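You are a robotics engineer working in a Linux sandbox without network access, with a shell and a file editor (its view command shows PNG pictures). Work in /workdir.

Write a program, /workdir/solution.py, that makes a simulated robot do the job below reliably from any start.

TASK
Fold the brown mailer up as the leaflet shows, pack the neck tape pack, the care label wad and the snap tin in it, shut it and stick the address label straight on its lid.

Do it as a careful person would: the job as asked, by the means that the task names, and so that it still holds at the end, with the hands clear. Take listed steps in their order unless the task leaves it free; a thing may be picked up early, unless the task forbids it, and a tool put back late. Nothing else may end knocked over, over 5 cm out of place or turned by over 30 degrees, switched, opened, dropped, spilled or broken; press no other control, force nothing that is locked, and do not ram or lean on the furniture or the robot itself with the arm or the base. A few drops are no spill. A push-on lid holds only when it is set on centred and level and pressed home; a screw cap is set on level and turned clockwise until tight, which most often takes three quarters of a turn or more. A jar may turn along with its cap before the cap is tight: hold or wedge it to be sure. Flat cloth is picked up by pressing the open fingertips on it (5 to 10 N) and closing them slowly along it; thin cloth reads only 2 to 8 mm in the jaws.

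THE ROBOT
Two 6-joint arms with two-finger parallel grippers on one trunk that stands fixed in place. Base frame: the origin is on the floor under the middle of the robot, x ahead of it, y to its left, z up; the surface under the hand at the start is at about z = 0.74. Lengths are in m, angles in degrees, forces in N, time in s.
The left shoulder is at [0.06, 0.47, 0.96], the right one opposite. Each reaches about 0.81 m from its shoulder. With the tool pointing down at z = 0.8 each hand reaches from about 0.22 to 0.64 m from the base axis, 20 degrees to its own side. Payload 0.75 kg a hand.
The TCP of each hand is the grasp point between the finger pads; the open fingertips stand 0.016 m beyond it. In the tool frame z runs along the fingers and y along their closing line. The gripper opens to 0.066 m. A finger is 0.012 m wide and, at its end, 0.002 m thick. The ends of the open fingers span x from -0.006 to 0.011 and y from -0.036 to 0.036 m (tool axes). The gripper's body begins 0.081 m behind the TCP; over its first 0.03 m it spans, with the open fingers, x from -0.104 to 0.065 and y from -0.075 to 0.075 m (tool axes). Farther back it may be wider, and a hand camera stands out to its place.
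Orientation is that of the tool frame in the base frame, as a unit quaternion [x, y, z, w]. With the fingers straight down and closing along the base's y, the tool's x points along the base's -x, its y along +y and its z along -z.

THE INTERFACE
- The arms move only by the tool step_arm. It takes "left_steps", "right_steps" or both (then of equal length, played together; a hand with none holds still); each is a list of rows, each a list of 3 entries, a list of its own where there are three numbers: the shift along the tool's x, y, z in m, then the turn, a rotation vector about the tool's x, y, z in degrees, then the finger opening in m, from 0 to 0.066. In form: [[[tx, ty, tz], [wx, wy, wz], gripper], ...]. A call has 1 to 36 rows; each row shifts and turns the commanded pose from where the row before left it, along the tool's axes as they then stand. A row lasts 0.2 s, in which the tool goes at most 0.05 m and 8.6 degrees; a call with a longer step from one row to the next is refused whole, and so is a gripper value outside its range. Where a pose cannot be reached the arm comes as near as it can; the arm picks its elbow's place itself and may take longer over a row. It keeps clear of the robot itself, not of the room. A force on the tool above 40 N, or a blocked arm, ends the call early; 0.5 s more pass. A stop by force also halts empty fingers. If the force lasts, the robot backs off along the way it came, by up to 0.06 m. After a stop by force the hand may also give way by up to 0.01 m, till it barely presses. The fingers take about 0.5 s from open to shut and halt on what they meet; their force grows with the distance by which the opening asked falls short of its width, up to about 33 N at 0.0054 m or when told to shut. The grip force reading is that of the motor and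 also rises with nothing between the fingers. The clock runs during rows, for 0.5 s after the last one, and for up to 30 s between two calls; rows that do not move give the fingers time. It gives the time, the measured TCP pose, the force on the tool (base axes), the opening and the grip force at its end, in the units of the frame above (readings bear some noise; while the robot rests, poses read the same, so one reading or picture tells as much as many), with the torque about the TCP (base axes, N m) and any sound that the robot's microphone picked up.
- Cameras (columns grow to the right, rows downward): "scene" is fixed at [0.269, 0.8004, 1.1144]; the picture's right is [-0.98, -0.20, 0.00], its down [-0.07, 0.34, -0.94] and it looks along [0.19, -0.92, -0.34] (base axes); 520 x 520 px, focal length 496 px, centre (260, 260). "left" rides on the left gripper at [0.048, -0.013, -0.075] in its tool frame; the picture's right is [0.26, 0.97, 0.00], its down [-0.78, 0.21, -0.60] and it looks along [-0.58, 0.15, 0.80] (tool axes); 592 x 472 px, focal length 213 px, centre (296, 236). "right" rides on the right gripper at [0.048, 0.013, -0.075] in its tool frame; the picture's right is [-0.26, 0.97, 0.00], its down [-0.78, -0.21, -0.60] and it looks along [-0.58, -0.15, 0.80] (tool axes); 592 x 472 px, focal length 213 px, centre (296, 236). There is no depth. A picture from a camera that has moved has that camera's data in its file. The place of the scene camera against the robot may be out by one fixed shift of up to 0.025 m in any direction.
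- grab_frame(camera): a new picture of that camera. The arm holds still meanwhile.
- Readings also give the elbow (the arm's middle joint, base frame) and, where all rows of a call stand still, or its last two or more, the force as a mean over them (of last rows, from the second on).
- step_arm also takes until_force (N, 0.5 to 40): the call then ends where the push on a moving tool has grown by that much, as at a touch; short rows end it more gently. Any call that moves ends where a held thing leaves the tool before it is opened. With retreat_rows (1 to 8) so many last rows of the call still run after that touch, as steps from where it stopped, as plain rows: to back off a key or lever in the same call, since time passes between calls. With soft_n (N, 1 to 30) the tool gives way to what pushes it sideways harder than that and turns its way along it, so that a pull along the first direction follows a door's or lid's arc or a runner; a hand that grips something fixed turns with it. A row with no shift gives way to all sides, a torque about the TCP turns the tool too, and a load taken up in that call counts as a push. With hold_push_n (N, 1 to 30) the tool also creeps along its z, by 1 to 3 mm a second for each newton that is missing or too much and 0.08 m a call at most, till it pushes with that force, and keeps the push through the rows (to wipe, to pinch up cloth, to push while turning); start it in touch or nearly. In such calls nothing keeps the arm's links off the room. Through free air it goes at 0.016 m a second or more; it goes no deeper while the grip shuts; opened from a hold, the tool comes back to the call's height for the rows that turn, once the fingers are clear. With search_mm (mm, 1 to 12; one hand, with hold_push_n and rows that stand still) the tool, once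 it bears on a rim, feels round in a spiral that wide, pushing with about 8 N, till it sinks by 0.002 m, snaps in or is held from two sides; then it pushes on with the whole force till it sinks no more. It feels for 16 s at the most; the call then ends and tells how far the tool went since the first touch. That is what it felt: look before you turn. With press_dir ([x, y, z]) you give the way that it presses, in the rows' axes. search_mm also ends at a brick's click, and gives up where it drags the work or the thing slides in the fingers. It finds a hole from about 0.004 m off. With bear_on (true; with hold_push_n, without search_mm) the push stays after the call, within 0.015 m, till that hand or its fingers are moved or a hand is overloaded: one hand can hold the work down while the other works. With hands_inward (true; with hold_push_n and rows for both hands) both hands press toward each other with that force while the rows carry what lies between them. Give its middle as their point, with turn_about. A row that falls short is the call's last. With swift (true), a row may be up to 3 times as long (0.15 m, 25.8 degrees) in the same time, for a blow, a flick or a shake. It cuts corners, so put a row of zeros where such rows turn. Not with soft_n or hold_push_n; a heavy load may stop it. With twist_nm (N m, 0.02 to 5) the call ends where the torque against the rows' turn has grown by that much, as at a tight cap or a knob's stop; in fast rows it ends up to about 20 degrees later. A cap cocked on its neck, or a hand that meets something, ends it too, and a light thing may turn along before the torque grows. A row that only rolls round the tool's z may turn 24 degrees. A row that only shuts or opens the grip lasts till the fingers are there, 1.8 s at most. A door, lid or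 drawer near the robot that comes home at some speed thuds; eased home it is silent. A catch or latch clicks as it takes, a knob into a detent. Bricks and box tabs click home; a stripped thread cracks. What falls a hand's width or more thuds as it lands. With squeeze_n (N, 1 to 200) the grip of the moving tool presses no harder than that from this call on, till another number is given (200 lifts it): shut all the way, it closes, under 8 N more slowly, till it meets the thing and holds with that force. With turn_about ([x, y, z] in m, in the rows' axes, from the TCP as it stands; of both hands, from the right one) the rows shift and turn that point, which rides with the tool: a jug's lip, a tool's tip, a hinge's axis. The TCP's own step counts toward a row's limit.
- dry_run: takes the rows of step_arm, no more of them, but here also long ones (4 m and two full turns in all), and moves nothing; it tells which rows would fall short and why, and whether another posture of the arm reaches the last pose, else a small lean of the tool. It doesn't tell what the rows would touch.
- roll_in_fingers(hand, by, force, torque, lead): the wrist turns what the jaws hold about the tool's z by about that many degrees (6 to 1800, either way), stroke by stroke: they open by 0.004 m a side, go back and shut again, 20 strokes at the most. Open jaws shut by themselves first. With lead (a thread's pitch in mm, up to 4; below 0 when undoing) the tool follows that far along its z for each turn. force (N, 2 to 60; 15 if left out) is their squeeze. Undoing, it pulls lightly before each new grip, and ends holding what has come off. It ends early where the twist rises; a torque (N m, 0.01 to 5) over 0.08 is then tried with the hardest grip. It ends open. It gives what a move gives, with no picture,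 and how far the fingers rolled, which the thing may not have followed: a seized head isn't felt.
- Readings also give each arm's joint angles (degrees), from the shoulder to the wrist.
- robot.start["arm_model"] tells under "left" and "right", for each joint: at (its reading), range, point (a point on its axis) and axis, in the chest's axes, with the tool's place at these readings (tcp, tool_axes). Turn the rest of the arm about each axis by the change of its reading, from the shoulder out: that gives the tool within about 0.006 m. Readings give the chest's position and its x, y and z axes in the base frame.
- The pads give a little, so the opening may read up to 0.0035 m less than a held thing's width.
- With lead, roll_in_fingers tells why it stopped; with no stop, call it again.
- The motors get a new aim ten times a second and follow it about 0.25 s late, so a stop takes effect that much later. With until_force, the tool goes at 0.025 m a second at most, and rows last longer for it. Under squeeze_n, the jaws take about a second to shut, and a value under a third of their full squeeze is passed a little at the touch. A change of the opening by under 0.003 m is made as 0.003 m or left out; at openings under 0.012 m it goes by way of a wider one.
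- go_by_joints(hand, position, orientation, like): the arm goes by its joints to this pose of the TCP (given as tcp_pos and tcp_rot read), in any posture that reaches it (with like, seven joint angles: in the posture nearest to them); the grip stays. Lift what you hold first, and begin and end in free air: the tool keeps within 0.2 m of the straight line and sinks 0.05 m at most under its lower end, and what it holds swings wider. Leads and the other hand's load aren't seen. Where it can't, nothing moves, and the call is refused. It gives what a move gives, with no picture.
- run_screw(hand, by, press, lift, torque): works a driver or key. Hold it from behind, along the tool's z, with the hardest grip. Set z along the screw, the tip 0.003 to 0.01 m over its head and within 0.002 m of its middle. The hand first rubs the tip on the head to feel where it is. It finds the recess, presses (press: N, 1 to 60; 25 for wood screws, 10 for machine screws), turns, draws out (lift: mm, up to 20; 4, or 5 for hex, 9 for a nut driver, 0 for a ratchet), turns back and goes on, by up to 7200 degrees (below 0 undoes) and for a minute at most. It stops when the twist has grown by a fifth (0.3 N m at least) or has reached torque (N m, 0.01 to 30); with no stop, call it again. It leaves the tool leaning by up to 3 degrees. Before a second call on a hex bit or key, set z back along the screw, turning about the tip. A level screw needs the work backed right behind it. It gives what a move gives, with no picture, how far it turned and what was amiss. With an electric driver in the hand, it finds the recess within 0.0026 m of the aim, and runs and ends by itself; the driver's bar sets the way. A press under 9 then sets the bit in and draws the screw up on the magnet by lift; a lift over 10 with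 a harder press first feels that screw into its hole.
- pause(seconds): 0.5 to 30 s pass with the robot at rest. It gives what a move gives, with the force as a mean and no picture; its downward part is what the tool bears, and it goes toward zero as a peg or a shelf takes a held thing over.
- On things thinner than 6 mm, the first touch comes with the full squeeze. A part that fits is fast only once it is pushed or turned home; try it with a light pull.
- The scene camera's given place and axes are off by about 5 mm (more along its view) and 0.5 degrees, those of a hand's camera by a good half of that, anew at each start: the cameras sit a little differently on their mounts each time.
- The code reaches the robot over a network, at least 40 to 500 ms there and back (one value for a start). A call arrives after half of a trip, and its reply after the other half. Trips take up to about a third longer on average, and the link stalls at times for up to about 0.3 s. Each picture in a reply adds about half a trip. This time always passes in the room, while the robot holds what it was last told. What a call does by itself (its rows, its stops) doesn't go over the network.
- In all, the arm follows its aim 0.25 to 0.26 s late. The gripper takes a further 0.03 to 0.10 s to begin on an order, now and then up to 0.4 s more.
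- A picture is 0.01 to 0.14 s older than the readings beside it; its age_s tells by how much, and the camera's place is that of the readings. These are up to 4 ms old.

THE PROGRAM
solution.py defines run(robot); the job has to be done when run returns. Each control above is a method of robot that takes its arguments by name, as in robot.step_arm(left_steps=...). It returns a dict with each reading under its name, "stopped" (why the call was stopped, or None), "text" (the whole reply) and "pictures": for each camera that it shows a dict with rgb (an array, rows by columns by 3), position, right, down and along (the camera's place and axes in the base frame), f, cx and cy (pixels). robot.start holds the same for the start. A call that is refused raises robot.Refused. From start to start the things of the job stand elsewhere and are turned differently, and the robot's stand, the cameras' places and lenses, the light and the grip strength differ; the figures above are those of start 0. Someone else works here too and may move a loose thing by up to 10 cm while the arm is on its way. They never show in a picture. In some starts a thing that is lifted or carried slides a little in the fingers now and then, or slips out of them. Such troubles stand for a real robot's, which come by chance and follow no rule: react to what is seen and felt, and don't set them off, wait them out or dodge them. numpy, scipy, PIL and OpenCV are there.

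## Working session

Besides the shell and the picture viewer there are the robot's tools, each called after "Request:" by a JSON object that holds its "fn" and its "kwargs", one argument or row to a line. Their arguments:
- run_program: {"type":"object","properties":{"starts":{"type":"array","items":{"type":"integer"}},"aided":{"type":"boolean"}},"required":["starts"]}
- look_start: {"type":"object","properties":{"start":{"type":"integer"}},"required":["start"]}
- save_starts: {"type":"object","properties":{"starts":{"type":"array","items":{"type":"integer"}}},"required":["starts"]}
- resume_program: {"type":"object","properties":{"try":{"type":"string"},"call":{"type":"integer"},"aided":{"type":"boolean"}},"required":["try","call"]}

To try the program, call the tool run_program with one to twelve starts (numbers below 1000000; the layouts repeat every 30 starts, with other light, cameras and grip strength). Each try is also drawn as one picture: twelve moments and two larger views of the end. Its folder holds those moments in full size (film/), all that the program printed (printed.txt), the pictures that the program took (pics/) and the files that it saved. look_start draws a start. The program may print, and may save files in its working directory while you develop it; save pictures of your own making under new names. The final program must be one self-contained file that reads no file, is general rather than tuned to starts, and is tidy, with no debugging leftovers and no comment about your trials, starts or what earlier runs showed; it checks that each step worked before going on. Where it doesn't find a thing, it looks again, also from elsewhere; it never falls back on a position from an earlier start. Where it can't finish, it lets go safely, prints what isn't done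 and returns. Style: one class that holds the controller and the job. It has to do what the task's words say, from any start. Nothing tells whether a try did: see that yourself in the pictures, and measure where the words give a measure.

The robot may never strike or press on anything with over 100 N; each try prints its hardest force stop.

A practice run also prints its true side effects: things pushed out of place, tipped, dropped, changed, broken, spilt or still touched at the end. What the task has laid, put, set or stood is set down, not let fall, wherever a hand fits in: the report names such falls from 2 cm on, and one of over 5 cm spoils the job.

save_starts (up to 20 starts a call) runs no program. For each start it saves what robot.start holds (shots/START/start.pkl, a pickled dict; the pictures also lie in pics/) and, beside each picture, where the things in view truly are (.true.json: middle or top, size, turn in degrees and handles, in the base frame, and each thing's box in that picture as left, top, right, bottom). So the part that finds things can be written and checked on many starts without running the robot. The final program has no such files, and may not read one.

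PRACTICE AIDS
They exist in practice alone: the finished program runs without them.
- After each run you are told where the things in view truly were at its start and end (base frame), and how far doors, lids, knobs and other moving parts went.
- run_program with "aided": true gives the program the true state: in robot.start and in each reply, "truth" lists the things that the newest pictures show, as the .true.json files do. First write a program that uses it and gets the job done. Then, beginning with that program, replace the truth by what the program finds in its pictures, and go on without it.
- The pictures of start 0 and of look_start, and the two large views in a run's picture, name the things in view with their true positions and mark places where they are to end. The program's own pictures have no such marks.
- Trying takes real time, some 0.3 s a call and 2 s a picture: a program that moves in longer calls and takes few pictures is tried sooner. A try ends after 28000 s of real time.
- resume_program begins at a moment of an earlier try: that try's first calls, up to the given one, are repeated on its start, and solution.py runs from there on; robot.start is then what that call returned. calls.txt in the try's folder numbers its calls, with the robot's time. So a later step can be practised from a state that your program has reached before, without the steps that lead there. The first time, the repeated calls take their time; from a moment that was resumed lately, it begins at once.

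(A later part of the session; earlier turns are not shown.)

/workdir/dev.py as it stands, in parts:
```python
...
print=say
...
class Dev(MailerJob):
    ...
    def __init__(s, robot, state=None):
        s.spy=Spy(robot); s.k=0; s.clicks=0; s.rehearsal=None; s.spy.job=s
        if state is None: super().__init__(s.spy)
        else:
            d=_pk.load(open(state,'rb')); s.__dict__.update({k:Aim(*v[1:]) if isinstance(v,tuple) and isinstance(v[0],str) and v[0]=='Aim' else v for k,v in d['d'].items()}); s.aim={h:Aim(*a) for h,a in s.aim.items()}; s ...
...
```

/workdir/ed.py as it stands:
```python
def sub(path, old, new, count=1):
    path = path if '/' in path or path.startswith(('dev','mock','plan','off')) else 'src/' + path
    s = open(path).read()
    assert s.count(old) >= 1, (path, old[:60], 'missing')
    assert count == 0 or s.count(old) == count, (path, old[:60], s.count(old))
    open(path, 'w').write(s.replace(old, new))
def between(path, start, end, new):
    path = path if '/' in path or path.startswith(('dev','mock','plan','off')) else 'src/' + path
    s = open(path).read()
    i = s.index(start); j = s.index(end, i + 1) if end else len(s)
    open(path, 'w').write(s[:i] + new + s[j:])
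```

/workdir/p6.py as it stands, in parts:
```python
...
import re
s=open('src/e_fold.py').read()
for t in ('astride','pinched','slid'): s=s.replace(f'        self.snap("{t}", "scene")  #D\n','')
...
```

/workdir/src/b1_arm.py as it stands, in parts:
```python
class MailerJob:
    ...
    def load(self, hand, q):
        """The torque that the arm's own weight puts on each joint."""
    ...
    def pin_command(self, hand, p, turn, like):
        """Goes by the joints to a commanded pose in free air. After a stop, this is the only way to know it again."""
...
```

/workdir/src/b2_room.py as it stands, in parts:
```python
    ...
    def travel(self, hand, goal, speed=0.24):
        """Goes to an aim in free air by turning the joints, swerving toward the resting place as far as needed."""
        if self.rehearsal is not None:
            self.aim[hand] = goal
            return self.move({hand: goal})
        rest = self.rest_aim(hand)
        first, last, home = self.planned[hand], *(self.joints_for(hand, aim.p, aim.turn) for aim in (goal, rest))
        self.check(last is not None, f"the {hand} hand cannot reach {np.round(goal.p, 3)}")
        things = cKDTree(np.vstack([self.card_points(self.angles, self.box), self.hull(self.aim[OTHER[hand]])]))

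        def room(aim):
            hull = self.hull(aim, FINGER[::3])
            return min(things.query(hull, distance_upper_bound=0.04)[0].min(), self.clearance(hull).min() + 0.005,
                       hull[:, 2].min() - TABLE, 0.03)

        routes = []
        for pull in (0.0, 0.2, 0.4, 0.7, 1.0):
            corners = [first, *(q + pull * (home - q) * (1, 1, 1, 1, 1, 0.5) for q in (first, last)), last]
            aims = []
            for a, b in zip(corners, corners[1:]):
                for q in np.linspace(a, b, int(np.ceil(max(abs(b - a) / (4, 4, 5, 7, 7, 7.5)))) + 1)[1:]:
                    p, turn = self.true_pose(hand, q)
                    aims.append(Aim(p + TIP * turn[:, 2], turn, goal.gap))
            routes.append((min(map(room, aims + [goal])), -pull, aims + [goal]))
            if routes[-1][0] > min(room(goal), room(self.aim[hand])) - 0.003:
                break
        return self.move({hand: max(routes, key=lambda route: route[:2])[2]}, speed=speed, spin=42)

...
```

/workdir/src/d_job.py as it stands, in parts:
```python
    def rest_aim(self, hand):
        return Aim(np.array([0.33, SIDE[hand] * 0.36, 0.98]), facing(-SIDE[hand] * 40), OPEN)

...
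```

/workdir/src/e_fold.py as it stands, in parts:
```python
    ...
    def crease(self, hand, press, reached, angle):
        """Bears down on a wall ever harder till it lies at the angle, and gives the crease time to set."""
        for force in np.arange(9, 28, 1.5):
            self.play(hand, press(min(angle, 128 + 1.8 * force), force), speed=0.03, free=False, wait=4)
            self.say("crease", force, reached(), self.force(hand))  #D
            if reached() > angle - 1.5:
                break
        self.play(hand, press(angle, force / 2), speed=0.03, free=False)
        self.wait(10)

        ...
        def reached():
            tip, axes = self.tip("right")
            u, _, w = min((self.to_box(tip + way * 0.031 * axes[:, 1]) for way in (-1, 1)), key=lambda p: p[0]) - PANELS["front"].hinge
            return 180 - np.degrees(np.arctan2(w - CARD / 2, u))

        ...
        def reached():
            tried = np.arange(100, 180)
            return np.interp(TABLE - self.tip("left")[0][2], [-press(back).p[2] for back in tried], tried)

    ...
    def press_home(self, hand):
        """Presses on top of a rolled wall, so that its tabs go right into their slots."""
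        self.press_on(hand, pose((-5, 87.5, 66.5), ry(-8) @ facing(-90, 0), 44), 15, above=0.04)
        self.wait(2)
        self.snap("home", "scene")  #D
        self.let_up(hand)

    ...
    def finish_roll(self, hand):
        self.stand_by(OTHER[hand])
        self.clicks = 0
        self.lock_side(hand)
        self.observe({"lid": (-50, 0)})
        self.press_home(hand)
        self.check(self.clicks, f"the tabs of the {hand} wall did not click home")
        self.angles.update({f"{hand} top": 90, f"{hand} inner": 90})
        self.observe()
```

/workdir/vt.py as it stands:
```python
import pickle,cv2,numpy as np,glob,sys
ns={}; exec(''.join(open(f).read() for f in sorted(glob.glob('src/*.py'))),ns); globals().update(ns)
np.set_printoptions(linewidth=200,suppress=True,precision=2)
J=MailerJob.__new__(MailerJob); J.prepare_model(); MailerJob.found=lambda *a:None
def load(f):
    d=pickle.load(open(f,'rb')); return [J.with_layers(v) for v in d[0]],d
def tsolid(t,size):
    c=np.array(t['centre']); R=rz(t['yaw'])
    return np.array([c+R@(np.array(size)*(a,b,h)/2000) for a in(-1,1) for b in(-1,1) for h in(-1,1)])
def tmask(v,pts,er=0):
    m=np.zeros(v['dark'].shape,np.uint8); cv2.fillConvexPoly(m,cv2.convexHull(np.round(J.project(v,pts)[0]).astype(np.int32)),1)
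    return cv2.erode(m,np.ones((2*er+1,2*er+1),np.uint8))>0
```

```bash
cd /workdir && grep -n "self.clicks = 0" src/*.py; python3 - <<'P'
from ed import *
sub('src/b1_arm.py','''        self.clicks = 0
        self.rehearsal''','''        self.clicks, self.adrift = 0, set()
        self.rehearsal''')
sub('src/b2_room.py','''        rest = self.rest_aim(hand)
        first''','''        if hand in self.adrift:
            self.pin_command(hand, *self.command[hand], self.planned[hand])
        rest = self.rest_aim(hand)
        first''')
sub('dev.py','s.clicks=0; s.rehearsal','s.clicks=0; s.adrift=set(); s.rehearsal')
sub('src/e_fold.py','44), 15, above=0.04','44), 18, above=0.04')
sub('src/e_fold.py','''            if reached() > angle - 1.5:''','''            if reached() > angle - 1.5 or np.linalg.norm(self.reading[f"{hand}_wrist_force"]) > 32:''')
P
grep -n -B4 -A3 "drag_blank.*stopped" runs/099_start4/trace.txt | cut -c1-200 | head -50; sed -n 1,40p runs/099_start4/out.txt | grep -v "find\|^  text" | cut -c1-200
```

```text
src/b1_arm.py:19:        self.clicks = 0
src/e_fold.py:419:        self.clicks = 0
31-51 t105 press_on>travel rx16 [-18.4 -87.6  62.4] F[-2 -9  1] g0.0 
32-52 t107 drag_blank>press_on rx4 [  3.5 -78.7  10.8] F[-4 -9  3] g0.0 
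33-53 t108 drag_blank>press_on rx4 [  3.5 -79.4   6.3] F[ 6 11 19] g0.0 
34-54 t110 press_on>relax rx1 [  3.5 -79.7   6.1] F[ 3  0 14] g0.0 
35:55 t111 shift>drag_blank lx10 [33.7 75.5  6.4] F[ 2 -2 -1] g0.0 rx10 [  2.5 -85.7  12.8] F[ -4 -10   4] g0.0 stopped in row 3 (left hand): the force on the tool passed its limit at 40 N (the readin
36-56 t112 drag_blank>let_up lx2 [ 54.  131.8  19.2] F[ 1  0 -6] g0.0 rx2 [  6.4 -24.5  23. ] F[ 0  1 -4] g0.0 
37-57 t114 drag_blank>let_up lx3 [ 47.1 151.7  74. ] F[ 6 -5 -4] g0.0 rx3 [-13.9 -28.2  82.7] F[ 4 10 -4] g0.0 
38-58 t117 stand_by>travel lx9 [-18.7 189.9 172.4] F[ 7 -4 -2] g66.0 
--
44-66 t137 press_on>travel rx20 [-17.5 -82.9  69.4] F[ -3 -10   1] g0.0 
45-67 t138 drag_blank>press_on rx4 [  3.5 -75.3  13.9] F[-4 -9  4] g0.0 
46-68 t140 drag_blank>press_on rx4 [  2.9 -77.4   6.1] F[ 2  3 16] g0.0 
47-69 t141 press_on>relax rx1 [  2.8 -77.9   6.1] F[1 0 9] g0.0 
48:70 t143 shift>drag_blank lx10 [32.3 76.2  6. ] F[ 0 -2  4] g10.0 rx10 [  1.5 -80.8  12.3] F[-4 -9  1] g0.0 stopped in row 3 (left hand): the force on the tool passed its limit at 40 N (the readings
49-71 t144 drag_blank>let_up lx2 [ 50.8 130.4  16. ] F[ 0  0 -6] g0.0 rx2 [  6.6 -22.5  21. ] F[ 2  5 -4] g0.0 
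50-72 t145 drag_blank>let_up lx3 [ 44.2 149.3  70.7] F[ 7 -5 -4] g0.0 rx3 [-13.  -26.2  78.9] F[ 3 10 -4] g0.0 
51-73 t148 stand_by>travel lx9 [-19.4 189.1 171.9] F[ 7 -5 -2] g66.0 
--
57-81 t167 press_on>travel rx20 [-17.8 -86.3  64.2] F[-3 -9  1] g0.0 
58-82 t169 drag_blank>press_on rx4 [  3.1 -79.1  12. ] F[-4 -9  3] g0.0 
59-83 t171 drag_blank>press_on rx4 [  3.6 -80.2   5.9] F[ 4  6 21] g0.0 
60-84 t172 press_on>relax rx1 [  3.6 -80.3   6.1] F[ 4  4 12] g0.0 
61:85 t173 shift>drag_blank lx10 [34.6 77.5  6.5] F[ 3 -2  1] g0.0 rx10 [  3.4 -84.6  12.6] F[ -5 -10   2] g0.0 stopped in row 3 (left hand): the force on the tool passed its limit at 40 N (the readin
62-86 t175 drag_blank>let_up lx2 [ 47.3 127.2  14.7] F[-1  0 -5] g0.0 rx2 [  5.1 -29.8  20.1] F[ 3  9 -5] g0.0 
63-87 t176 drag_blank>let_up lx3 [ 41.2 148.5  70.7] F[ 5 -3 -4] g0.0 rx3 [-13.4 -37.9  77.3] F[ 4  8 -4] g0.0 
64-88 t179 stand_by>travel lx9 [-19.6 190.4 171. ] F[ 7 -4 -2] g65.6 
    calibrated 14 [0.8 1.6 1.2 1.6 1.1 0.9 0.6 0.7 1.1 0.6 1.  0.7 1.3 0.9] [330.8 119.9  -5.5]
[46] see box [0.327, 0.123, 0.741] -5 t0  | l[-20.9 189.2 168.7] F[-2  0  3] r[ -18.6 -189.4  171.4] F[-3 -4  2]
      fit 1.01 [330.4 120.9  -5.7] {}
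MARK cal call 46 t 91.4
    shift [330.4 120.9  -5.7] [320.  60.   0.]
  STOP 55 step_arm stopped in row 3 (left hand): the force on the tool passed its limit at 40 N (the readings are from after the 
[61] see box [0.325, 0.121, 0.742] -5 t0  | l[-32.  154.  172.7] F[ 5 -2 -3] r[ -17.4 -224.3  172.1] F[ 5  6 -2]
      fit 0.32 [325.2  94.9  -2.8] {}
[61] see box [0.325, 0.121, 0.742] -5 t0  | l[-41.3 128.6 172.7] F[ 5 -2 -3] r[  -7.2 -248.4  172.1] F[ 5  6 -2]
      fit 1.01 [329.  118.2  -5.8] {}
    shift [329.  118.2  -5.8] [320.  60.   0.]
  STOP 70 step_arm stopped in row 3 (left hand): the force on the tool passed its limit at 40 N (the readings are from after the 
[76] see box [0.323, 0.118, 0.741] -5 t0  | l[-38.3 133.1 171.4] F[ 4 -3 -1] r[  -6.9 -244.6  170.8] F[ 5  6 -1]
      fit 0.8 [326.6 113.8  -4.9] {}
    shift [326.6 113.8  -4.9] [320.  60.   0.]
  STOP 85 step_arm stopped in row 3 (left hand): the force on the tool passed its limit at 40 N (the readings are from after the 
[91] see box [0.322, 0.116, 0.742] -4 t0  | l[-37.3 135.7 170.5] F[ 6 -4 -3] r[  -4.7 -243.8  169.3] F[ 6  6 -2]
      fit 0.86 [325.3 112.6  -4.8] {}
    shift [325.3 112.6  -4.8] [320.  60.   0.]
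[106] see box [0.32, 0.073, 0.742] -2 t0  | l[-31.9 178.3 170.2] F[ 5 -2 -3] r[ -15.4 -201.5  169.5] F[ 6  6 -3]
      fit 1.0 [323.4  70.7  -2.2] {}
    STAGE 'raise_walls') [323.4  70.7  -2.2] ('right room', 9)
[112] see box [0.319, 0.072, 0.742] -2 t0  | l[181.7 124.5  48.2] F[-8  6  2] r[163.5 -29.9   7.3] F[ 7  9 14]
      fit 0.8 [323.1  69.9  -2.2] {}
[120] see box [0.32, 0.072, 0.742] -2 t0 lw=2 | l[178.8 103.9  69.3] F[ 9 -5 -4] r[163.7 -30.3   7.4] F[ 1 -1 16]
      fit 0.95 [323.7  69.4  -2.8] {'left wing': 2.2}
[122] see box [0.32, 0.072, 0.742] -2 t0 lw=2 | l[180.4 122.3  50.9] F[ 2 -1  3] r[163.9 -30.2   7.4] F[ 1  1 17]
      fit 0.87 [323.6  69.4  -2.9] {}
[129] see box [0.321, 0.073, 0.742] -3 t0 lw=27 | l[180.  105.4  71.3] F[ 9 -7 -3] r[163.6 -30.2   7.3] F[ 1 -1 16]
      fit 0.91 [324.9  70.3  -3.4] {'left wing': 28.0}
    pinch lid's wing 2.0
[143] up box [0.319, 0.074, 0.742] -1 t0 B=90 L=-2 lw=20 | l[ 45.9 103.5 123.5] F[ 8 -2 -6] r[-30.1 -25.6   6.5] F[-1  0 16]
    pinch lid 2.0
[149] see box [0.319, 0.074, 0.741] -1 t0 B=61 L=2 lw=6 | l[111.6  62.  104.8] F[10 -2  0] r[-27.7 -26.6   6.2] F[ 0  1 16]
      fit 0.98 [322.3  71.7  -2. ] {'back': 62.4}
```

```bash
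cd /workdir && grep -h -B9 "shift>drag_blank" runs/099_start{4,3,11,12,17,1,2}/trace.txt | grep "relax\|shift>drag" | cut -c1-150 | awk '{$1="";$2="";print}' | head -50; grep -h -A1 "shift " runs/099_start*/out.txt | head -0
```

```text
  press_on>relax lx1 [30.9 78.9 4.8] F[-1 -1 12] g0.0
  press_on>relax rx1 [ 3.5 -79.7 6.1] F[ 3 0 14] g0.0
  shift>drag_blank lx10 [33.7 75.5 6.4] F[ 2 -2 -1] g0.0 rx10 [ 2.5 -85.7 12.8] F[ -4 -10 4] g0.0 stopped in row 3 (left hand): the force o
  press_on>relax lx1 [31. 79.9 4.7] F[-1 2 7] g0.0
  press_on>relax rx1 [ 2.8 -77.9 6.1] F[1 0 9] g0.0
  shift>drag_blank lx10 [32.3 76.2 6. ] F[ 0 -2 4] g10.0 rx10 [ 1.5 -80.8 12.3] F[-4 -9 1] g0.0 stopped in row 3 (left hand): the force on
  press_on>relax lx1 [32.6 80.5 5.1] F[ 0 -3 10] g0.0
  press_on>relax rx1 [ 3.6 -80.3 6.1] F[ 4 4 12] g0.0
  shift>drag_blank lx10 [34.6 77.5 6.5] F[ 3 -2 1] g0.0 rx10 [ 3.4 -84.6 12.6] F[ -5 -10 2] g0.0 stopped in row 3 (left hand): the force o
  press_on>relax lx1 [33.4 77.7 5.9] F[ 0 -3 13] g0.0
  press_on>relax rx1 [ 1.9 -81.6 5.9] F[-1 -4 13] g0.0
  shift>drag_blank lx10 [30.2 33.8 6.6] F[-2 15 23] g0.0 rx10 [ 4.6 -133.9 5.9] F[ 1 11 10] g0.0
  press_on>relax lx1 [35.2 78. 4.7] F[ 3 -5 11] g0.0
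  press_on>relax rx1 [ -1.7 -79.3 6. ] F[-2 -3 16] g0.0
  shift>drag_blank lx14 [13.3 69.5 4.8] F[ 3 -1 4] g0.0 rx14 [-70.2 -75. 4.4] F[8 4 9] g0.0
  press_on>relax lx1 [34.2 80.9 4.8] F[ 0 0 10] g0.0
  press_on>relax rx1 [ -3.2 -79.3 6.3] F[ 0 1 14] g0.0
  shift>drag_blank lx10 [34.3 70.6 4.4] F[-11 9 25] g0.0 rx10 [-31. -82.5 4.9] F[8 4 9] g0.0
  press_on>relax lx1 [36.2 80.4 4.5] F[ 5 -4 9] g0.0
  press_on>relax rx1 [ -0.6 -80.1 6.4] F[ 3 5 11] g0.0
  shift>drag_blank lx6 [40.5 78.1 4.5] F[-6 3 12] g0.0 rx6 [-14.4 -82.8 6.2] F[8 4 8] g0.0
  press_on>relax lx1 [ -2.9 130.8 6.6] F[-3 -3 10] g0.0
  press_on>relax rx1 [ 0.7 -132.7 6. ] F[ 2 1 16] g0.0
  shift>drag_blank lx6 [ 2.1 132.4 6.2] F[-14 -2 18] g0.0 rx6 [ -2.9 -132.3 6.1] F[ 6 -7 19] g0.0
  press_on>relax lx1 [ 0.3 80.3 6.9] F[-3 7 15] g0.0
  press_on>relax rx1 [ -3.3 -130.2 8.1] F[-4 -5 15] g0.0
  shift>drag_blank lx18 [-28.9 40.7 7.2] F[-6 14 22] g0.0 rx18 [-134.5 -143.3 8.8] F[7 6 8] g0.0
  press_on>relax lx1 [ -0.8 131.3 6.6] F[-1 -3 11] g0.0
  press_on>relax rx1 [ 2.2 -132.6 7.2] F[ 3 1 12] g0.0
  shift>drag_blank lx6 [ 13.9 126.8 6.4] F[-15 4 24] g0.0 rx6 [ -8.4 -137.3 7. ] F[10 8 8] g0.0
  press_on>relax lx1 [ 32.9 132.1 6.5] F[ 3 0 17] g0.0
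  press_on>relax rx1 [ 36.6 -79.3 5.9] F[ 1 -2 12] g0.0
  shift>drag_blank lx18 [-10.1 90.9 6.7] F[ 8 -2 6] g0.0 rx18 [104.5 -90.9 5.7] F[0 7 5] g0.0
  press_on>relax lx1 [ 33. 132. 6.6] F[-3 0 13] g0.0
  press_on>relax rx1 [ -0.1 -132.4 6.8] F[-1 -3 14] g0.0
  shift>drag_blank lx6 [ 23.7 135.8 6.9] F[10 -4 6] g0.0 rx6 [ 4.4 -130.6 6.8] F[-14 -11 24] g0.0
  press_on>relax lx1 [ 33.5 131.7 7.2] F[-4 0 17] g0.0
  press_on>relax rx1 [ 0.8 -131.6 6.6] F[ 3 1 13] g0.0
  shift>drag_blank lx14 [29.9 80.4 6.9] F[-7 14 22] g0.0 rx14 [ -91.7 -161.3 6.2] F[8 8 9] g0.0
  press_on>relax lx1 [ 34.6 131.2 7. ] F[ 0 -2 11] g0.0
  press_on>relax rx1 [ 0.5 -77.9 6.1] F[ 2 4 11] g0.0
  shift>drag_blank lx6 [ 30.3 125.2 7.1] F[-2 10 17] g0.0 rx6 [-20.8 -84.6 6.3] F[7 5 8] g0.0
  press_on>relax lx1 [ 32.9 129.8 7.5] F[-6 1 18] g0.0
  press_on>relax rx1 [ 35.7 -79.8 5.7] F[ 0 -1 12] g0.0
  shift>drag_blank lx14 [16.5 79. 8.5] F[9 5 6] g0.0 rx14 [ 99.3 -120.2 5.6] F[0 9 9] g0.0
  press_on>relax lx1 [ 34.8 130.7 7.9] F[-3 2 18] g0.0
  press_on>relax rx1 [ 33.3 -131.3 5.9] F[ 1 1 13] g0.0
  shift>drag_blank lx6 [ 30.1 123.3 8.4] F[6 1 6] g0.0 rx6 [ 43.8 -140.4 5.6] F[-4 5 10] g0.0
  press_on>relax lx1 [34.5 78.5 5.2] F[ 1 -1 9] g0.0
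  press_on>relax rx1 [ 34.2 -80.2 4.4] F[ 0 2 12] g0.0
```

```bash
cd /workdir && for s in 3 4 11; do echo == $s; sed -n '/MARK wings/,$p' runs/099_start$s/out.txt | grep "find\|held\|in box\|shift\|STAGE\|MARK\|STOP" | cut -c1-190; done
```

```text
== 3
MARK wings call 565 t 1082.2
    shift [284.   83.3   1. ] [320.  40.   5.]
    STAGE 'pack') [320.6  40.6   5.5] ('left ease', 18)
[583] find neck tape pack [1.0, 0.99] [493.5 460.8   2.2] err [-2.5  1.8  0.2] (0.756, 0, 0)
[586] find neck tape pack [1.0, 0.99] [493.5 460.3   1.9] err [-2.5  1.3 -0.1] (0.756, 0, 0)
    held neck tape pack 17 34.6
[604] find neck tape pack [1.0, 1.0] [325.7  -5.7   5.3] err [-1.3  2.3  0.3] (0.751, 0, 0)
    in box neck tape pack [  0.6 -46.5] -0.22772353004174306
[607] find care label wad [1.0, 0.53] [506.1 323.8   9.1] err [-1.9  1.8  0.1] (0.757, 0, 0)
[610] find care label wad [1.0, 0.5] [505.3 323.4   8.9] err [-2.7  1.4 -0.1] (0.757, 0, 0)
    held care label wad 17 27.400000000000002
[627] find care label wad [1.0, 1.0] [317.8  92.2   5.1] err [-1.2  2.2  0.1] (0.752, 0, 0)
    in box care label wad [ 2.2 51.6] -0.41522353004174306
[630] find snap tin [0.93, 0.86] [504.7 389.4 -18. ] err [ -1.3   0.4 -23. ] (0.757, 0, 0)
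[632] find snap tin [0.9, 0.79] [504.1 389.9  -7.3] err [ -1.9   0.9 -12.3] (0.757, 0, 0)
    held snap tin 17 41.8
[650] find snap tin [1.0, 0.66] [320.   44.8  -1.5] err [ -2.    1.8 -72.5] (0.752, 0, 0)
    in box snap tin [-0.2  4.3] -7.040223530041743
MARK packed call 654 t 1215.2
    shift [322.8  39.1   5.8] [350.  80.   5.]
    STAGE 'shut_and_label') [346.2  79.1   5.5] ('left ease', 17)
MARK shut call 706 t 1287.9
[708] find label [0.97, 0.59] [ 361.8 -219.6  113.2] err [-0.2  0.4  0.2] (0.816, 0, 0)
[766] find label [1.0, 1.0] [349.9  75.6  95.7] err [-1.1  0.6 -0.3] (0.804, 2, 0)
MARK done call 769 t 1372.9
== 4
MARK wings call 546 t 1246.9
    shift [277.   65.8   4.9] [320.  40.   5.]
    STAGE 'pack') [320.4  38.9   5.5] ('left ease', 21)
[562] find neck tape pack [1.0, 0.82] [388.1 442.   67.8] err [ 8.1 -1.  -0.2] (0.756, 0, 0)
[565] find neck tape pack [1.0, 0.76] [388.2 441.4  67.6] err [ 8.2 -1.6 -0.4] (0.756, 0, 0)
    held neck tape pack 17 34.8
[583] find neck tape pack [1.0, 1.0] [331.2  -4.3   5.3] err [ 3.2 -2.3 -0.7] (0.751, 0, 0)
    in box neck tape pack [  6.6 -44.1] -0.15308696879182548
[586] find care label wad [1.0, 0.36] [517.7 395.   74.4] err [ 7.7 -4.  -0.6] (0.757, 0, 0)
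[589] find care label wad [0.93, 0.38] [517.7 394.4  74.9] err [ 7.7 -4.6 -0.1] (0.757, 0, 0)
    held care label wad 17 27.2
[607] find care label wad [1.0, 0.64] [319.6  90.6   5.9] err [ 3.6 -2.4 -0.1] (0.752, 0, 0)
    in box care label wad [ 4.  51.5] 0.4094130312081745
[612] find snap tin [1.0, 0.85] [457.8 420.9  18.6] err [  9.8  -3.1 -52.4] (0.757, 0, 0)
[615] find snap tin [0.95, 0.78] [456.6 420.9   0.8] err [  8.6  -3.1 -70.2] (0.757, 0, 0)
    held snap tin 17 41.8
[633] find snap tin [1.0, 0.66] [321.9  43.9  11.2] err [ 2.9 -3.1 85.2] (0.752, 0, 0)
    in box snap tin [2.  4.8] 5.7844130312081745
MARK packed call 637 t 1415.4
    STAGE 'shut_and_label') [320.8  37.2   5.7] ('left room', 14)
MARK shut call 677 t 1482.2
[679] find label [1.0, 0.5] [ 371.2 -259.8  100.9] err [ 0.2 -2.8 -1.1] (0.816, 0, 0)
[738] find label [1.0, 1.0] [325.3  34.2  96.2] err [ 2.3 -3.8 -0.8] (0.804, 2, 0)
MARK done call 741 t 1588.4
== 11
MARK wings call 519 t 1117.5
    STAGE 'pack') [351.4  37.3  -4.2] ('right ease', 15)
[524] find neck tape pack [1.0, 0.81] [308.8 509.   51.3] err [-1.2  2.  -0.7] (0.756, 0, 0)
[527] find neck tape pack [1.0, 0.78] [309.1 508.9  52.1] err [-0.9  1.9  0.1] (0.756, 0, 0)
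    held neck tape pack 17 34.7
[545] find neck tape pack [1.0, 0.86] [353.3  -7.7  -3.8] err [0.3 2.3 0.2] (0.751, 0, 0)
    in box neck tape pack [  5.2 -44.7] 0.4963181686819951
[548] find care label wad [1.0, 0.27] [422.5 428.9  59.1] err [-0.5  1.9  0.1] (0.757, 0, 0)
[550] find care label wad [0.93, 0.47] [422.1 428.5  59.1] err [-0.9  1.5  0.1] (0.757, 0, 0)
    held care label wad 17 27.3
[565] find care label wad [1.0, 1.0] [358.8  89.8 176. ] err [0.8 0.8 0. ] (0.752, 0, 0)
    in box care label wad [ 3.5 52.9] 0.24631816868199508
[569] find snap tin [0.96, 0.93] [371.1 469.9   0.4] err [  1.1   0.9 -54.6] (0.757, 0, 0)
[571] find snap tin [1.0, 0.86] [391.7 448.6  10.3] err [  0.7   1.6 -44.7] (0.757, 0, 0)
[575] find snap tin [1.0, 0.93] [392.6 449.   -6.4] err [  1.6   2.  -61.4] (0.757, 0, 0)
[577] find snap tin [0.91, 0.82] [390.5 450.   -0.4] err [ -0.5   3.  -55.4] (0.757, 0, 0)
    held snap tin 17 41.8
[595] find snap tin [1.0, 0.68] [353.1  41.2   3.9] err [  0.1   1.2 -77.1] (0.752, 0, 0)
    in box snap tin [1.5 4. ] 8.183818168681995
MARK packed call 599 t 1254.7
    shift [352.4  36.   -4.3] [360.  80.   5.]
    STAGE 'shut_and_label') [361.   80.3   4.8] ('right ease', 19)
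MARK shut call 648 t 1336.2
[650] find label [1.0, 0.55] [ 353.2 -207.4   82.2] err [ 1.2  0.6 -0.8] (0.816, 0, 0)
[707] find label [1.0, 1.0] [362.7  75.9  95.5] err [ 0.7 -0.1  0.5] (0.804, 2, 0)
MARK done call 710 t 1433.9
```

```bash
cd /workdir && sed -n '1,330p' src/c_see.py | grep -n "def " ; sed -n '/def scan_folds/,/def find_blank/p;/def seek_mailer/,/^$/p;/def agreement/,/^$/p' src/c_see.py
```

```text
3:    def prepare_model(self):
26:    def folded(angles, box=None):
40:    def depth_of_card(self, frames, eye, rays):
52:    def to_room(self, point):
55:    def to_box(self, point):
61:    def given_axes(picture):
64:    def camera_pose(self, view, errors=None):
73:    def look(self, camera):
85:    def with_layers(view):
95:    def project(view, points, pose=None):
103:    def rays(view, pixels, pose=None):
108:    def sample(layer, pixels, order=1):
111:    def in_sight(self, view, pixels, depth, margin=3):
115:    def place_points(self, frames, points, owners):
119:    def match_outline(self, view, frames, radius, pose=None):
124:        def seen(flat):
152:    def adjust(misfit, x, spread, noise=None, rounds=3, prior=None):
164:    def climb(score, x, steps):
176:    def fit_camera(self, view, roughly):
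181:        def at(y):
194:            def misfit(y):
201:    def fit_mailer(self, views, names=(), shift=0.004, give=10.0, radii=(10, 6, 3, 2)):
207:        def frames_at(y):
213:            def misfit(y):
223:    def silhouette(self, view, frames, names=PANELS):
243:    def agreement(self, views, angles, box):
248:    def seek_mailer(self, views):
250:        def score(box):
257:    def scan_folds(self, views, ranges, step=5.0):
266:    def top_view(self, view, layer, corner, size, cell, height):
273:    def find_blank(self, views):
293:    def sight_on_blank(self, view, roughly):
303:    def calibrate(self, views):
308:        def misfit(x):
    def agreement(self, views, angles, box):
        """Brown pixels less other pixels under the mailer's silhouette."""
        frames = self.folded(angles, box)
        return sum(float(view["card"][self.silhouette(view, frames) > 0].sum()) for view in views)

    def seek_mailer(self, views):
        """Rough place of the mailer from its silhouette, when it is not where it was."""
        def score(box):
            return self.agreement(views, self.angles, box)

    def scan_folds(self, views, ranges, step=5.0):
        """Rough folds from the silhouette: each named fold is tried over its range, twice round."""
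        for name, (low, high) in list(ranges.items()) * min(2, len(ranges)):
            tried = np.arange(low, high + step / 2, step)
            scores = np.array([self.agreement(views, {**self.angles, name: angle}, self.box) for angle in tried])
            self.angles[name] = tried[np.argmax(scores - 3 * abs(tried - self.angles.get(name, 0.0)))]

    # ---------------------------------------------------------------- finding the blank and calibrating on it

    def top_view(self, view, layer, corner, size, cell, height):
        """A layer of the picture as seen from above on a level plane, and where it is in sight."""
        x, y = np.meshgrid(corner[0] + cell * np.arange(size[0]), corner[1] + cell * np.arange(size[1]), indexing="ij")
        pixels, depth = self.project(view, np.stack([x, y, np.full_like(x, height)], -1))
        maps = np.clip(pixels, -10, 2000).astype(np.float32)
        return cv2.remap(layer, maps, None, cv2.INTER_LINEAR), self.in_sight(view, pixels, depth)

    def find_blank(self, views):
```

```bash
cd /workdir && cat src/c_things.py
```

```text
    # ---------------------------------------------------------------- finding the loose things

    @staticmethod
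    def table_colour(view):
        """The colour of the bare table, which fills the near part of a picture from above."""
        pixels = view["rgb"][:150][view["card"][:150] < -0.9]
        return np.median(pixels[pixels.sum(1) >= np.median(pixels.sum(1))], 0)

    def hidden(self, view, height):
        """Which pixels the camera's own fingers cover, or card that stands higher than this."""
        rows, columns = view["dark"].shape
        rays = self.rays(view, np.stack(np.meshgrid(np.arange(2, columns, 4), np.arange(2, rows, 4)), -1))
        depth = self.depth_of_card(self.folded(self.angles, self.box), view["pose"][0], rays.reshape(-1, 3))[0]
        covered = view["pose"][0][2] + np.minimum(depth.reshape(rays.shape[:2]), 9) * np.minimum(rays[..., 2], -0.1) > height
        mask = cv2.resize(covered.astype(np.uint8), (columns, rows), interpolation=cv2.INTER_NEAREST)
        for side in (-1, 1):
            finger = (FINGER + (0, view["gap"] / 2, TIP)) * (1, side, 1)
            pixels, depth = self.project(view, finger, self.mount[view["camera"]])
            cv2.fillConvexPoly(mask, cv2.convexHull(np.round(pixels[depth > 0.004]).astype(np.int32)), 1)
        return cv2.dilate(mask, np.ones((15, 15), np.uint8))

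    def tint(self, view, colour):
        """How much of a colour each pixel has, with the print on things closed over."""
        rgb = cv2.GaussianBlur(view["rgb"].astype(np.float32), (0, 0), 0.7) / self.white[view["camera"]].astype(np.float32)
        red, green, blue = np.moveaxis(rgb / (rgb.sum(-1, keepdims=True) + 0.3), -1, 0)
        layer = {"blue": np.clip((blue - red) / 0.25, 0, 1),
                 "olive": np.clip(np.minimum((green - blue - 0.02) / 0.05, (green - red + 0.025) / 0.035), 0, 1),
                 "any": np.clip(abs(red - blue) / 0.08, 0, 1) * (self.silhouette(view, self.folded(self.angles, self.box)) == 0),
                 "white": rgb.min(-1)}[colour]
        return cv2.morphologyEx(layer, cv2.MORPH_CLOSE, np.ones((5, 5), np.uint8))

    def ground(self, name, place):
        """How high over the table a thing stands at this place."""
        in_box = np.all(abs(self.to_box(np.r_[place[:2], 0])[:2]) < (0.056, 0.09))
        if name == "label":
            return LID_TOP if in_box else FEEDER[2] / 1000
        if in_box:
            return CARD
        board, size = self.places.get("board"), np.array(THINGS["board"].size) / 1000
        on_board = name != "board" and board is not None and np.all(abs((place - board) @ rz(board[2]))[:2] < size[:2] / 2)
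        return size[2] * on_board

    @staticmethod
    def solid(name, place, ground=0.0, sides=False):
        """Points that span a thing's top, or its top and sides."""
        length, width, height = THINGS[name].size
        round_it = np.arange(0, 360, 20)
        rim = np.c_[cos(round_it), sin(round_it)] if length == width else np.array([(1, 1), (1, -1), (-1, -1), (-1, 1)])
        rim = (rim * (length, width) / 2000) @ rz(place[2])[:2, :2].T + place[:2]
        return np.vstack([np.c_[rim, np.full(len(rim), TABLE + ground + level / 1000)] for level in (height, 0)[:1 + sides]])

    def contrast(self, view, layer, hidden, points, reach):
        """How much a layer falls off across the outline of these points, all round; nan where it is out of sight."""
        pixels, depth = self.project(view, points)
        hull = cv2.convexHull(np.clip(pixels, -2000, 2000).astype(np.float32))[:, 0]
        hull = np.vstack([hull, hull[:1]])
        run = np.r_[0, np.cumsum(np.linalg.norm(np.diff(hull, axis=0), axis=1))]
        ends = np.stack([np.interp(np.linspace(0, run[-1], 81), run, hull[:, i]) for i in (0, 1)], -1)
        middles, outward = (ends[1:] + ends[:-1]) / 2, unit(np.diff(ends, axis=0))[:, ::-1] * (reach, -reach)
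        inside, outside = (self.sample(layer, middles + way * outward) for way in (-1, 1))
        seen = self.in_sight(view, middles, depth.min()) & (self.sample(hidden, middles, 0) == 0)
        return np.where(seen, (inside - outside) / np.maximum(inside, 0.6), np.nan)

    def candidates(self, views, layers, name, middle, radius):
        """The few places within a radius where, seen from above, a thing's shape stands out best."""
        cell, (length, width, height) = 0.003, THINGS[name].size
        half = int(np.hypot(length, width) / 2000 / cell) + 5
        count = int(radius / cell) + half
        grid = (middle[:2] - count * cell, (2 * count + 1,) * 2, cell, TABLE + self.ground(name, middle) + height / 1000)
        total, weight = np.zeros((2, *grid[1]), np.float32)
        for view, (layer, hidden) in zip(views, layers):
            top, seen = self.top_view(view, layer, *grid)
            seen &= self.top_view(view, hidden, *grid)[0] == 0
            total, weight = total + top * seen, weight + seen
        mean, seen, found = total / np.maximum(weight, 1), np.minimum(weight, 1), []
        for yaw in range(0, 180 if length != width else 1, 10):
            shape = np.zeros((2 * half + 1,) * 2, np.float32)
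            rim = self.solid(name, np.array([0, 0, yaw]))[:, 1::-1] / cell + half
            cv2.fillConvexPoly(shape, cv2.convexHull(np.round(rim).astype(np.int32)), 1)
            ring = cv2.dilate(shape, np.ones((7, 7), np.uint8)) - shape
            inside, around, shown, shown_around = (cv2.matchTemplate(top, mask / mask.sum(), cv2.TM_CCORR)
                                                   for top in (mean, seen) for mask in (shape, ring))
            score = inside - shown * around / (shown_around + 0.01)
            for _ in range(3):
                _, best, _, (column, row) = cv2.minMaxLoc(score)
                found.append((best, np.r_[grid[0] + cell * (np.array([row, column]) + half), yaw]))
                cv2.circle(score, (column, row), 12, -1, -1)
        kept = []
        for _, place in sorted(found, key=lambda candidate: -candidate[0]):
            if all(np.linalg.norm((place - other)[:2]) > 0.03 for other in kept):
                kept.append(place)
        return kept[:4]

    def find(self, views, name, middle, radius):
        """Where a thing lies, as x, y and yaw, or None. Its sides may be in shade and show no colour."""
        (_, _, height), colour = THINGS[name]
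        above = TABLE + self.ground(name, middle) + height / 1000 + 0.015
        layers = [(self.tint(view, colour), self.hidden(view, above)) for view in views]

        def contrasts(place, ground, sides, reach):
            points = self.solid(name, place, ground, sides)
            return np.concatenate([self.contrast(view, *layer, points, reach) for view, layer in zip(views, layers)])

        fits = []
        for place, sides in product(self.candidates(views, layers, name, np.array(middle, float), radius),
                                    {False, colour != "white"}):
            for reach in (5.0, 2.5, 1.5):
                ground = self.ground(name, place)
                place = self.climb(lambda x: np.nansum(np.tanh(2 * contrasts(x, ground, sides, reach))), place,
                                   np.array([0.001, 0.001, 1.5]) * reach)
            edges = contrasts(place, ground, sides, 2.0)
            fits.append(((edges > (0.1 if colour == "white" else 0.3)).sum() / max(np.isfinite(edges).sum(), 50), place))
        share, place = max(fits, key=lambda fit: fit[0])
        self.shares = sorted(round(float(fit[0]), 2) for fit in fits)[::-1]  #D
        self.found(views, name, place, share)  #D
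        return np.r_[place[:2], wrap(place[2] + 90, 180) - 90] if share > 0.75 else None
```

```bash
cd /workdir && ls runs/099_start{3,4,11}/hang*.pkl && python3 - <<'P'
import pickle,glob,cv2,numpy as np
ims=[]
for s in (3,4,11):
    for f in sorted(glob.glob(f'runs/099_start{s}/hang*.pkl')):
        import sys; sys.path.insert(0,'.')
        d=pickle.load(open(f,'rb')); im=d[0][0]['rgb'][::-1,::-1,::-1]
        ims.append(cv2.resize(np.ascontiguousarray(im[60:360,120:480]),None,fx=1.3,fy=1.3))
        t=d[3].get('address label'); print(f,t and (t['centre'],t['yaw'],t['tilt'],t['size']),d[6]['right'][0])
cv2.imwrite('dbg/a.png',np.vstack([np.hstack(ims[0::2]),np.hstack(ims[1::2])]))
P
```

```text
runs/099_start11/hang661.pkl
runs/099_start11/hang664.pkl
runs/099_start3/hang719.pkl
runs/099_start3/hang723.pkl
runs/099_start4/hang690.pkl
runs/099_start4/hang695.pkl
runs/099_start3/hang719.pkl ([0.35, 0.081, 0.862], -85.0, 36, [0.089, 0.044, 0.0]) [0.33926803 0.05938482 0.87931697]
runs/099_start3/hang723.pkl ([0.347, 0.082, 0.837], -85.0, 36, [0.089, 0.044, 0.0]) [0.33599676 0.06104304 0.85491059]
runs/099_start4/hang690.pkl ([0.325, 0.046, 0.863], -83.0, 35, [0.089, 0.044, 0.0]) [0.31803856 0.01726388 0.88132945]
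runs/099_start4/hang695.pkl ([0.319, 0.049, 0.846], -83.0, 35, [0.089, 0.044, 0.0]) [0.31271856 0.02067989 0.86443538]
runs/099_start11/hang661.pkl ([0.363, 0.082, 0.853], -85.0, 35, [0.089, 0.044, 0.0]) [0.35109965 0.05773163 0.87151984]
runs/099_start11/hang664.pkl ([0.361, 0.084, 0.836], -84.0, 35, [0.089, 0.044, 0.0]) [0.3498137  0.06116785 0.85435145]
```

View /workdir/dbg/a.png

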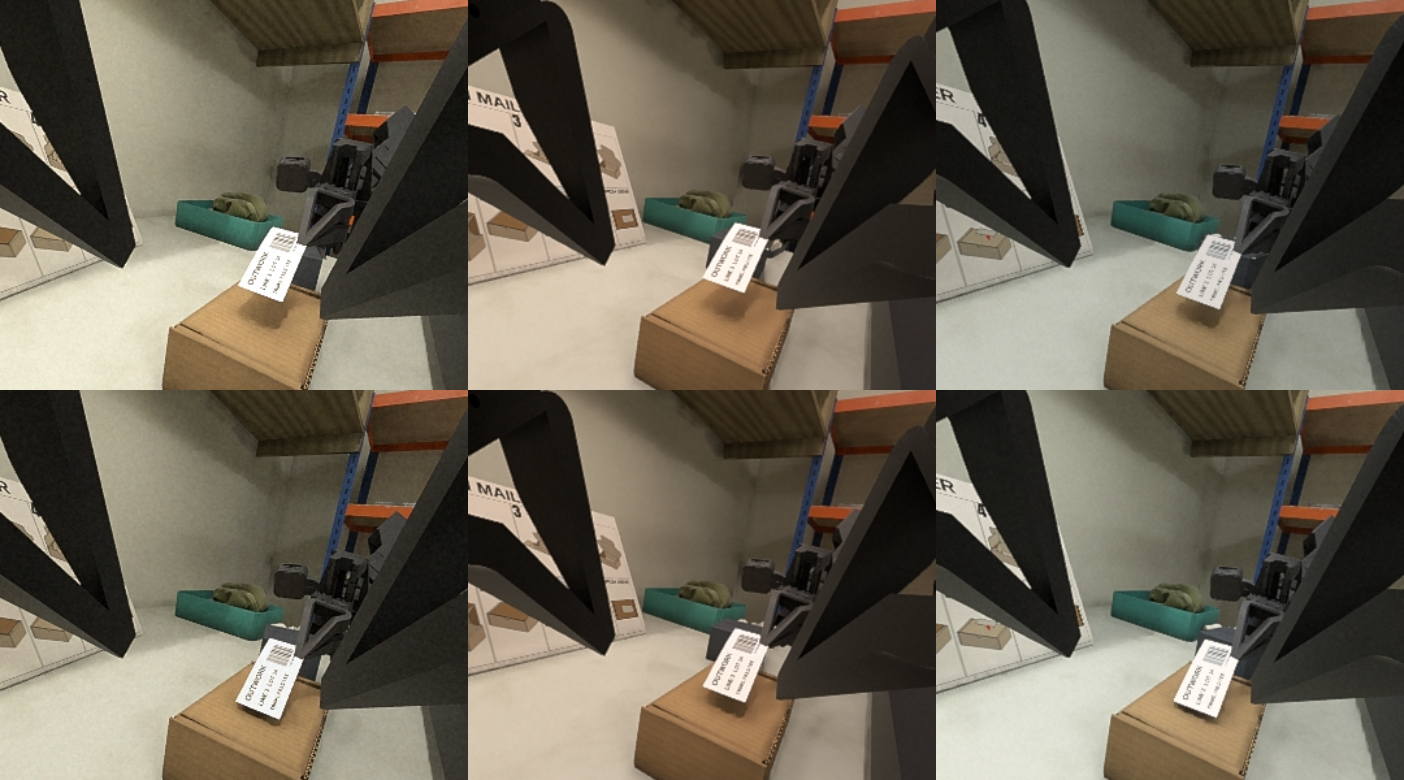

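```bash
cd /workdir && cat vt2.py | head -30; sed -n '/def look/,/def project/p;/def climb/,/^$/p' src/c_see.py
```

```text
from vt import *
import re,time
MailerJob.found=lambda *a:None
NAME={'label':'address label','board':'trim board'}
for run in sys.argv[1:]:
  for n,name in re.findall(r'\[(\d+)\] find ([a-z ]+?) \[',open(glob.glob(f'runs/{run}*/out.txt')[0]).read()):
    V,d=load(glob.glob(f'runs/{run}*/find{n}.pkl')[0]); J.box,J.angles,J.mount,J.white,J.places=d[1],d[2],d[4],d[5],d[6]; t=d[3][NAME.get(name,name)]
    p=J.find(V,name,np.array([*t['centre'][:2],0]),0.15)
    print(n,name[:4],J.shares[:3],None if p is None else np.round(np.r_[1000*(p[:2]-t['centre'][:2]),wrap(p[2]-t['yaw'],180)]),end='; ')
    def look(self, camera):
        """A new picture with the camera's true pose and the layers that the fits need."""
        view = dict(self.robot.grab_frame(camera=camera)["pictures"][camera], camera=camera)
        if camera in HANDS:
            place, axes = self.mount[camera]
            turn = self.given_axes(view) @ axes.T
            view["q"] = self.solve(camera, view["position"] - turn @ place, turn, self.joints(camera))
            view["gap"] = self.reading[f"{camera}_finger_gap"]
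        view["pose"] = self.camera_pose(view)
        return self.with_layers(view)

    @staticmethod
    def with_layers(view):
        rgb = cv2.GaussianBlur(view["rgb"].astype(np.float32), (0, 0), 0.7)
        dark = cv2.morphologyEx((rgb.max(-1) < 60).astype(np.uint8), cv2.MORPH_OPEN, np.ones((7, 7), np.uint8))
        view.update(blue=rgb[..., 2], brown=(rgb[..., 0] - rgb[..., 2]) / (rgb.sum(-1) + 30),
                    dark=cv2.dilate(dark, np.ones((7, 7), np.uint8)))
        grey = np.percentile(view["brown"][view["dark"] == 0], 15) if (view["dark"] == 0).any() else 0.0
        view["card"] = np.clip((view["brown"] - grey - 0.085) / 0.03, -1, 1) * (view["dark"] == 0)
        return view

    @staticmethod
    def project(view, points, pose=None):
    def climb(score, x, steps):
        """The nearby x with the best score, found by ever smaller steps."""
        best = score(x)
        for scale in (1, 0.5, 0.25):
            for _ in range(12):
                tried = x + np.vstack([np.diag(steps), -np.diag(steps)]) * scale
                scores = [score(y) for y in tried]
                if max(scores) <= best:
                    break
                x, best = tried[np.argmax(scores)], max(scores)
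        return x
```

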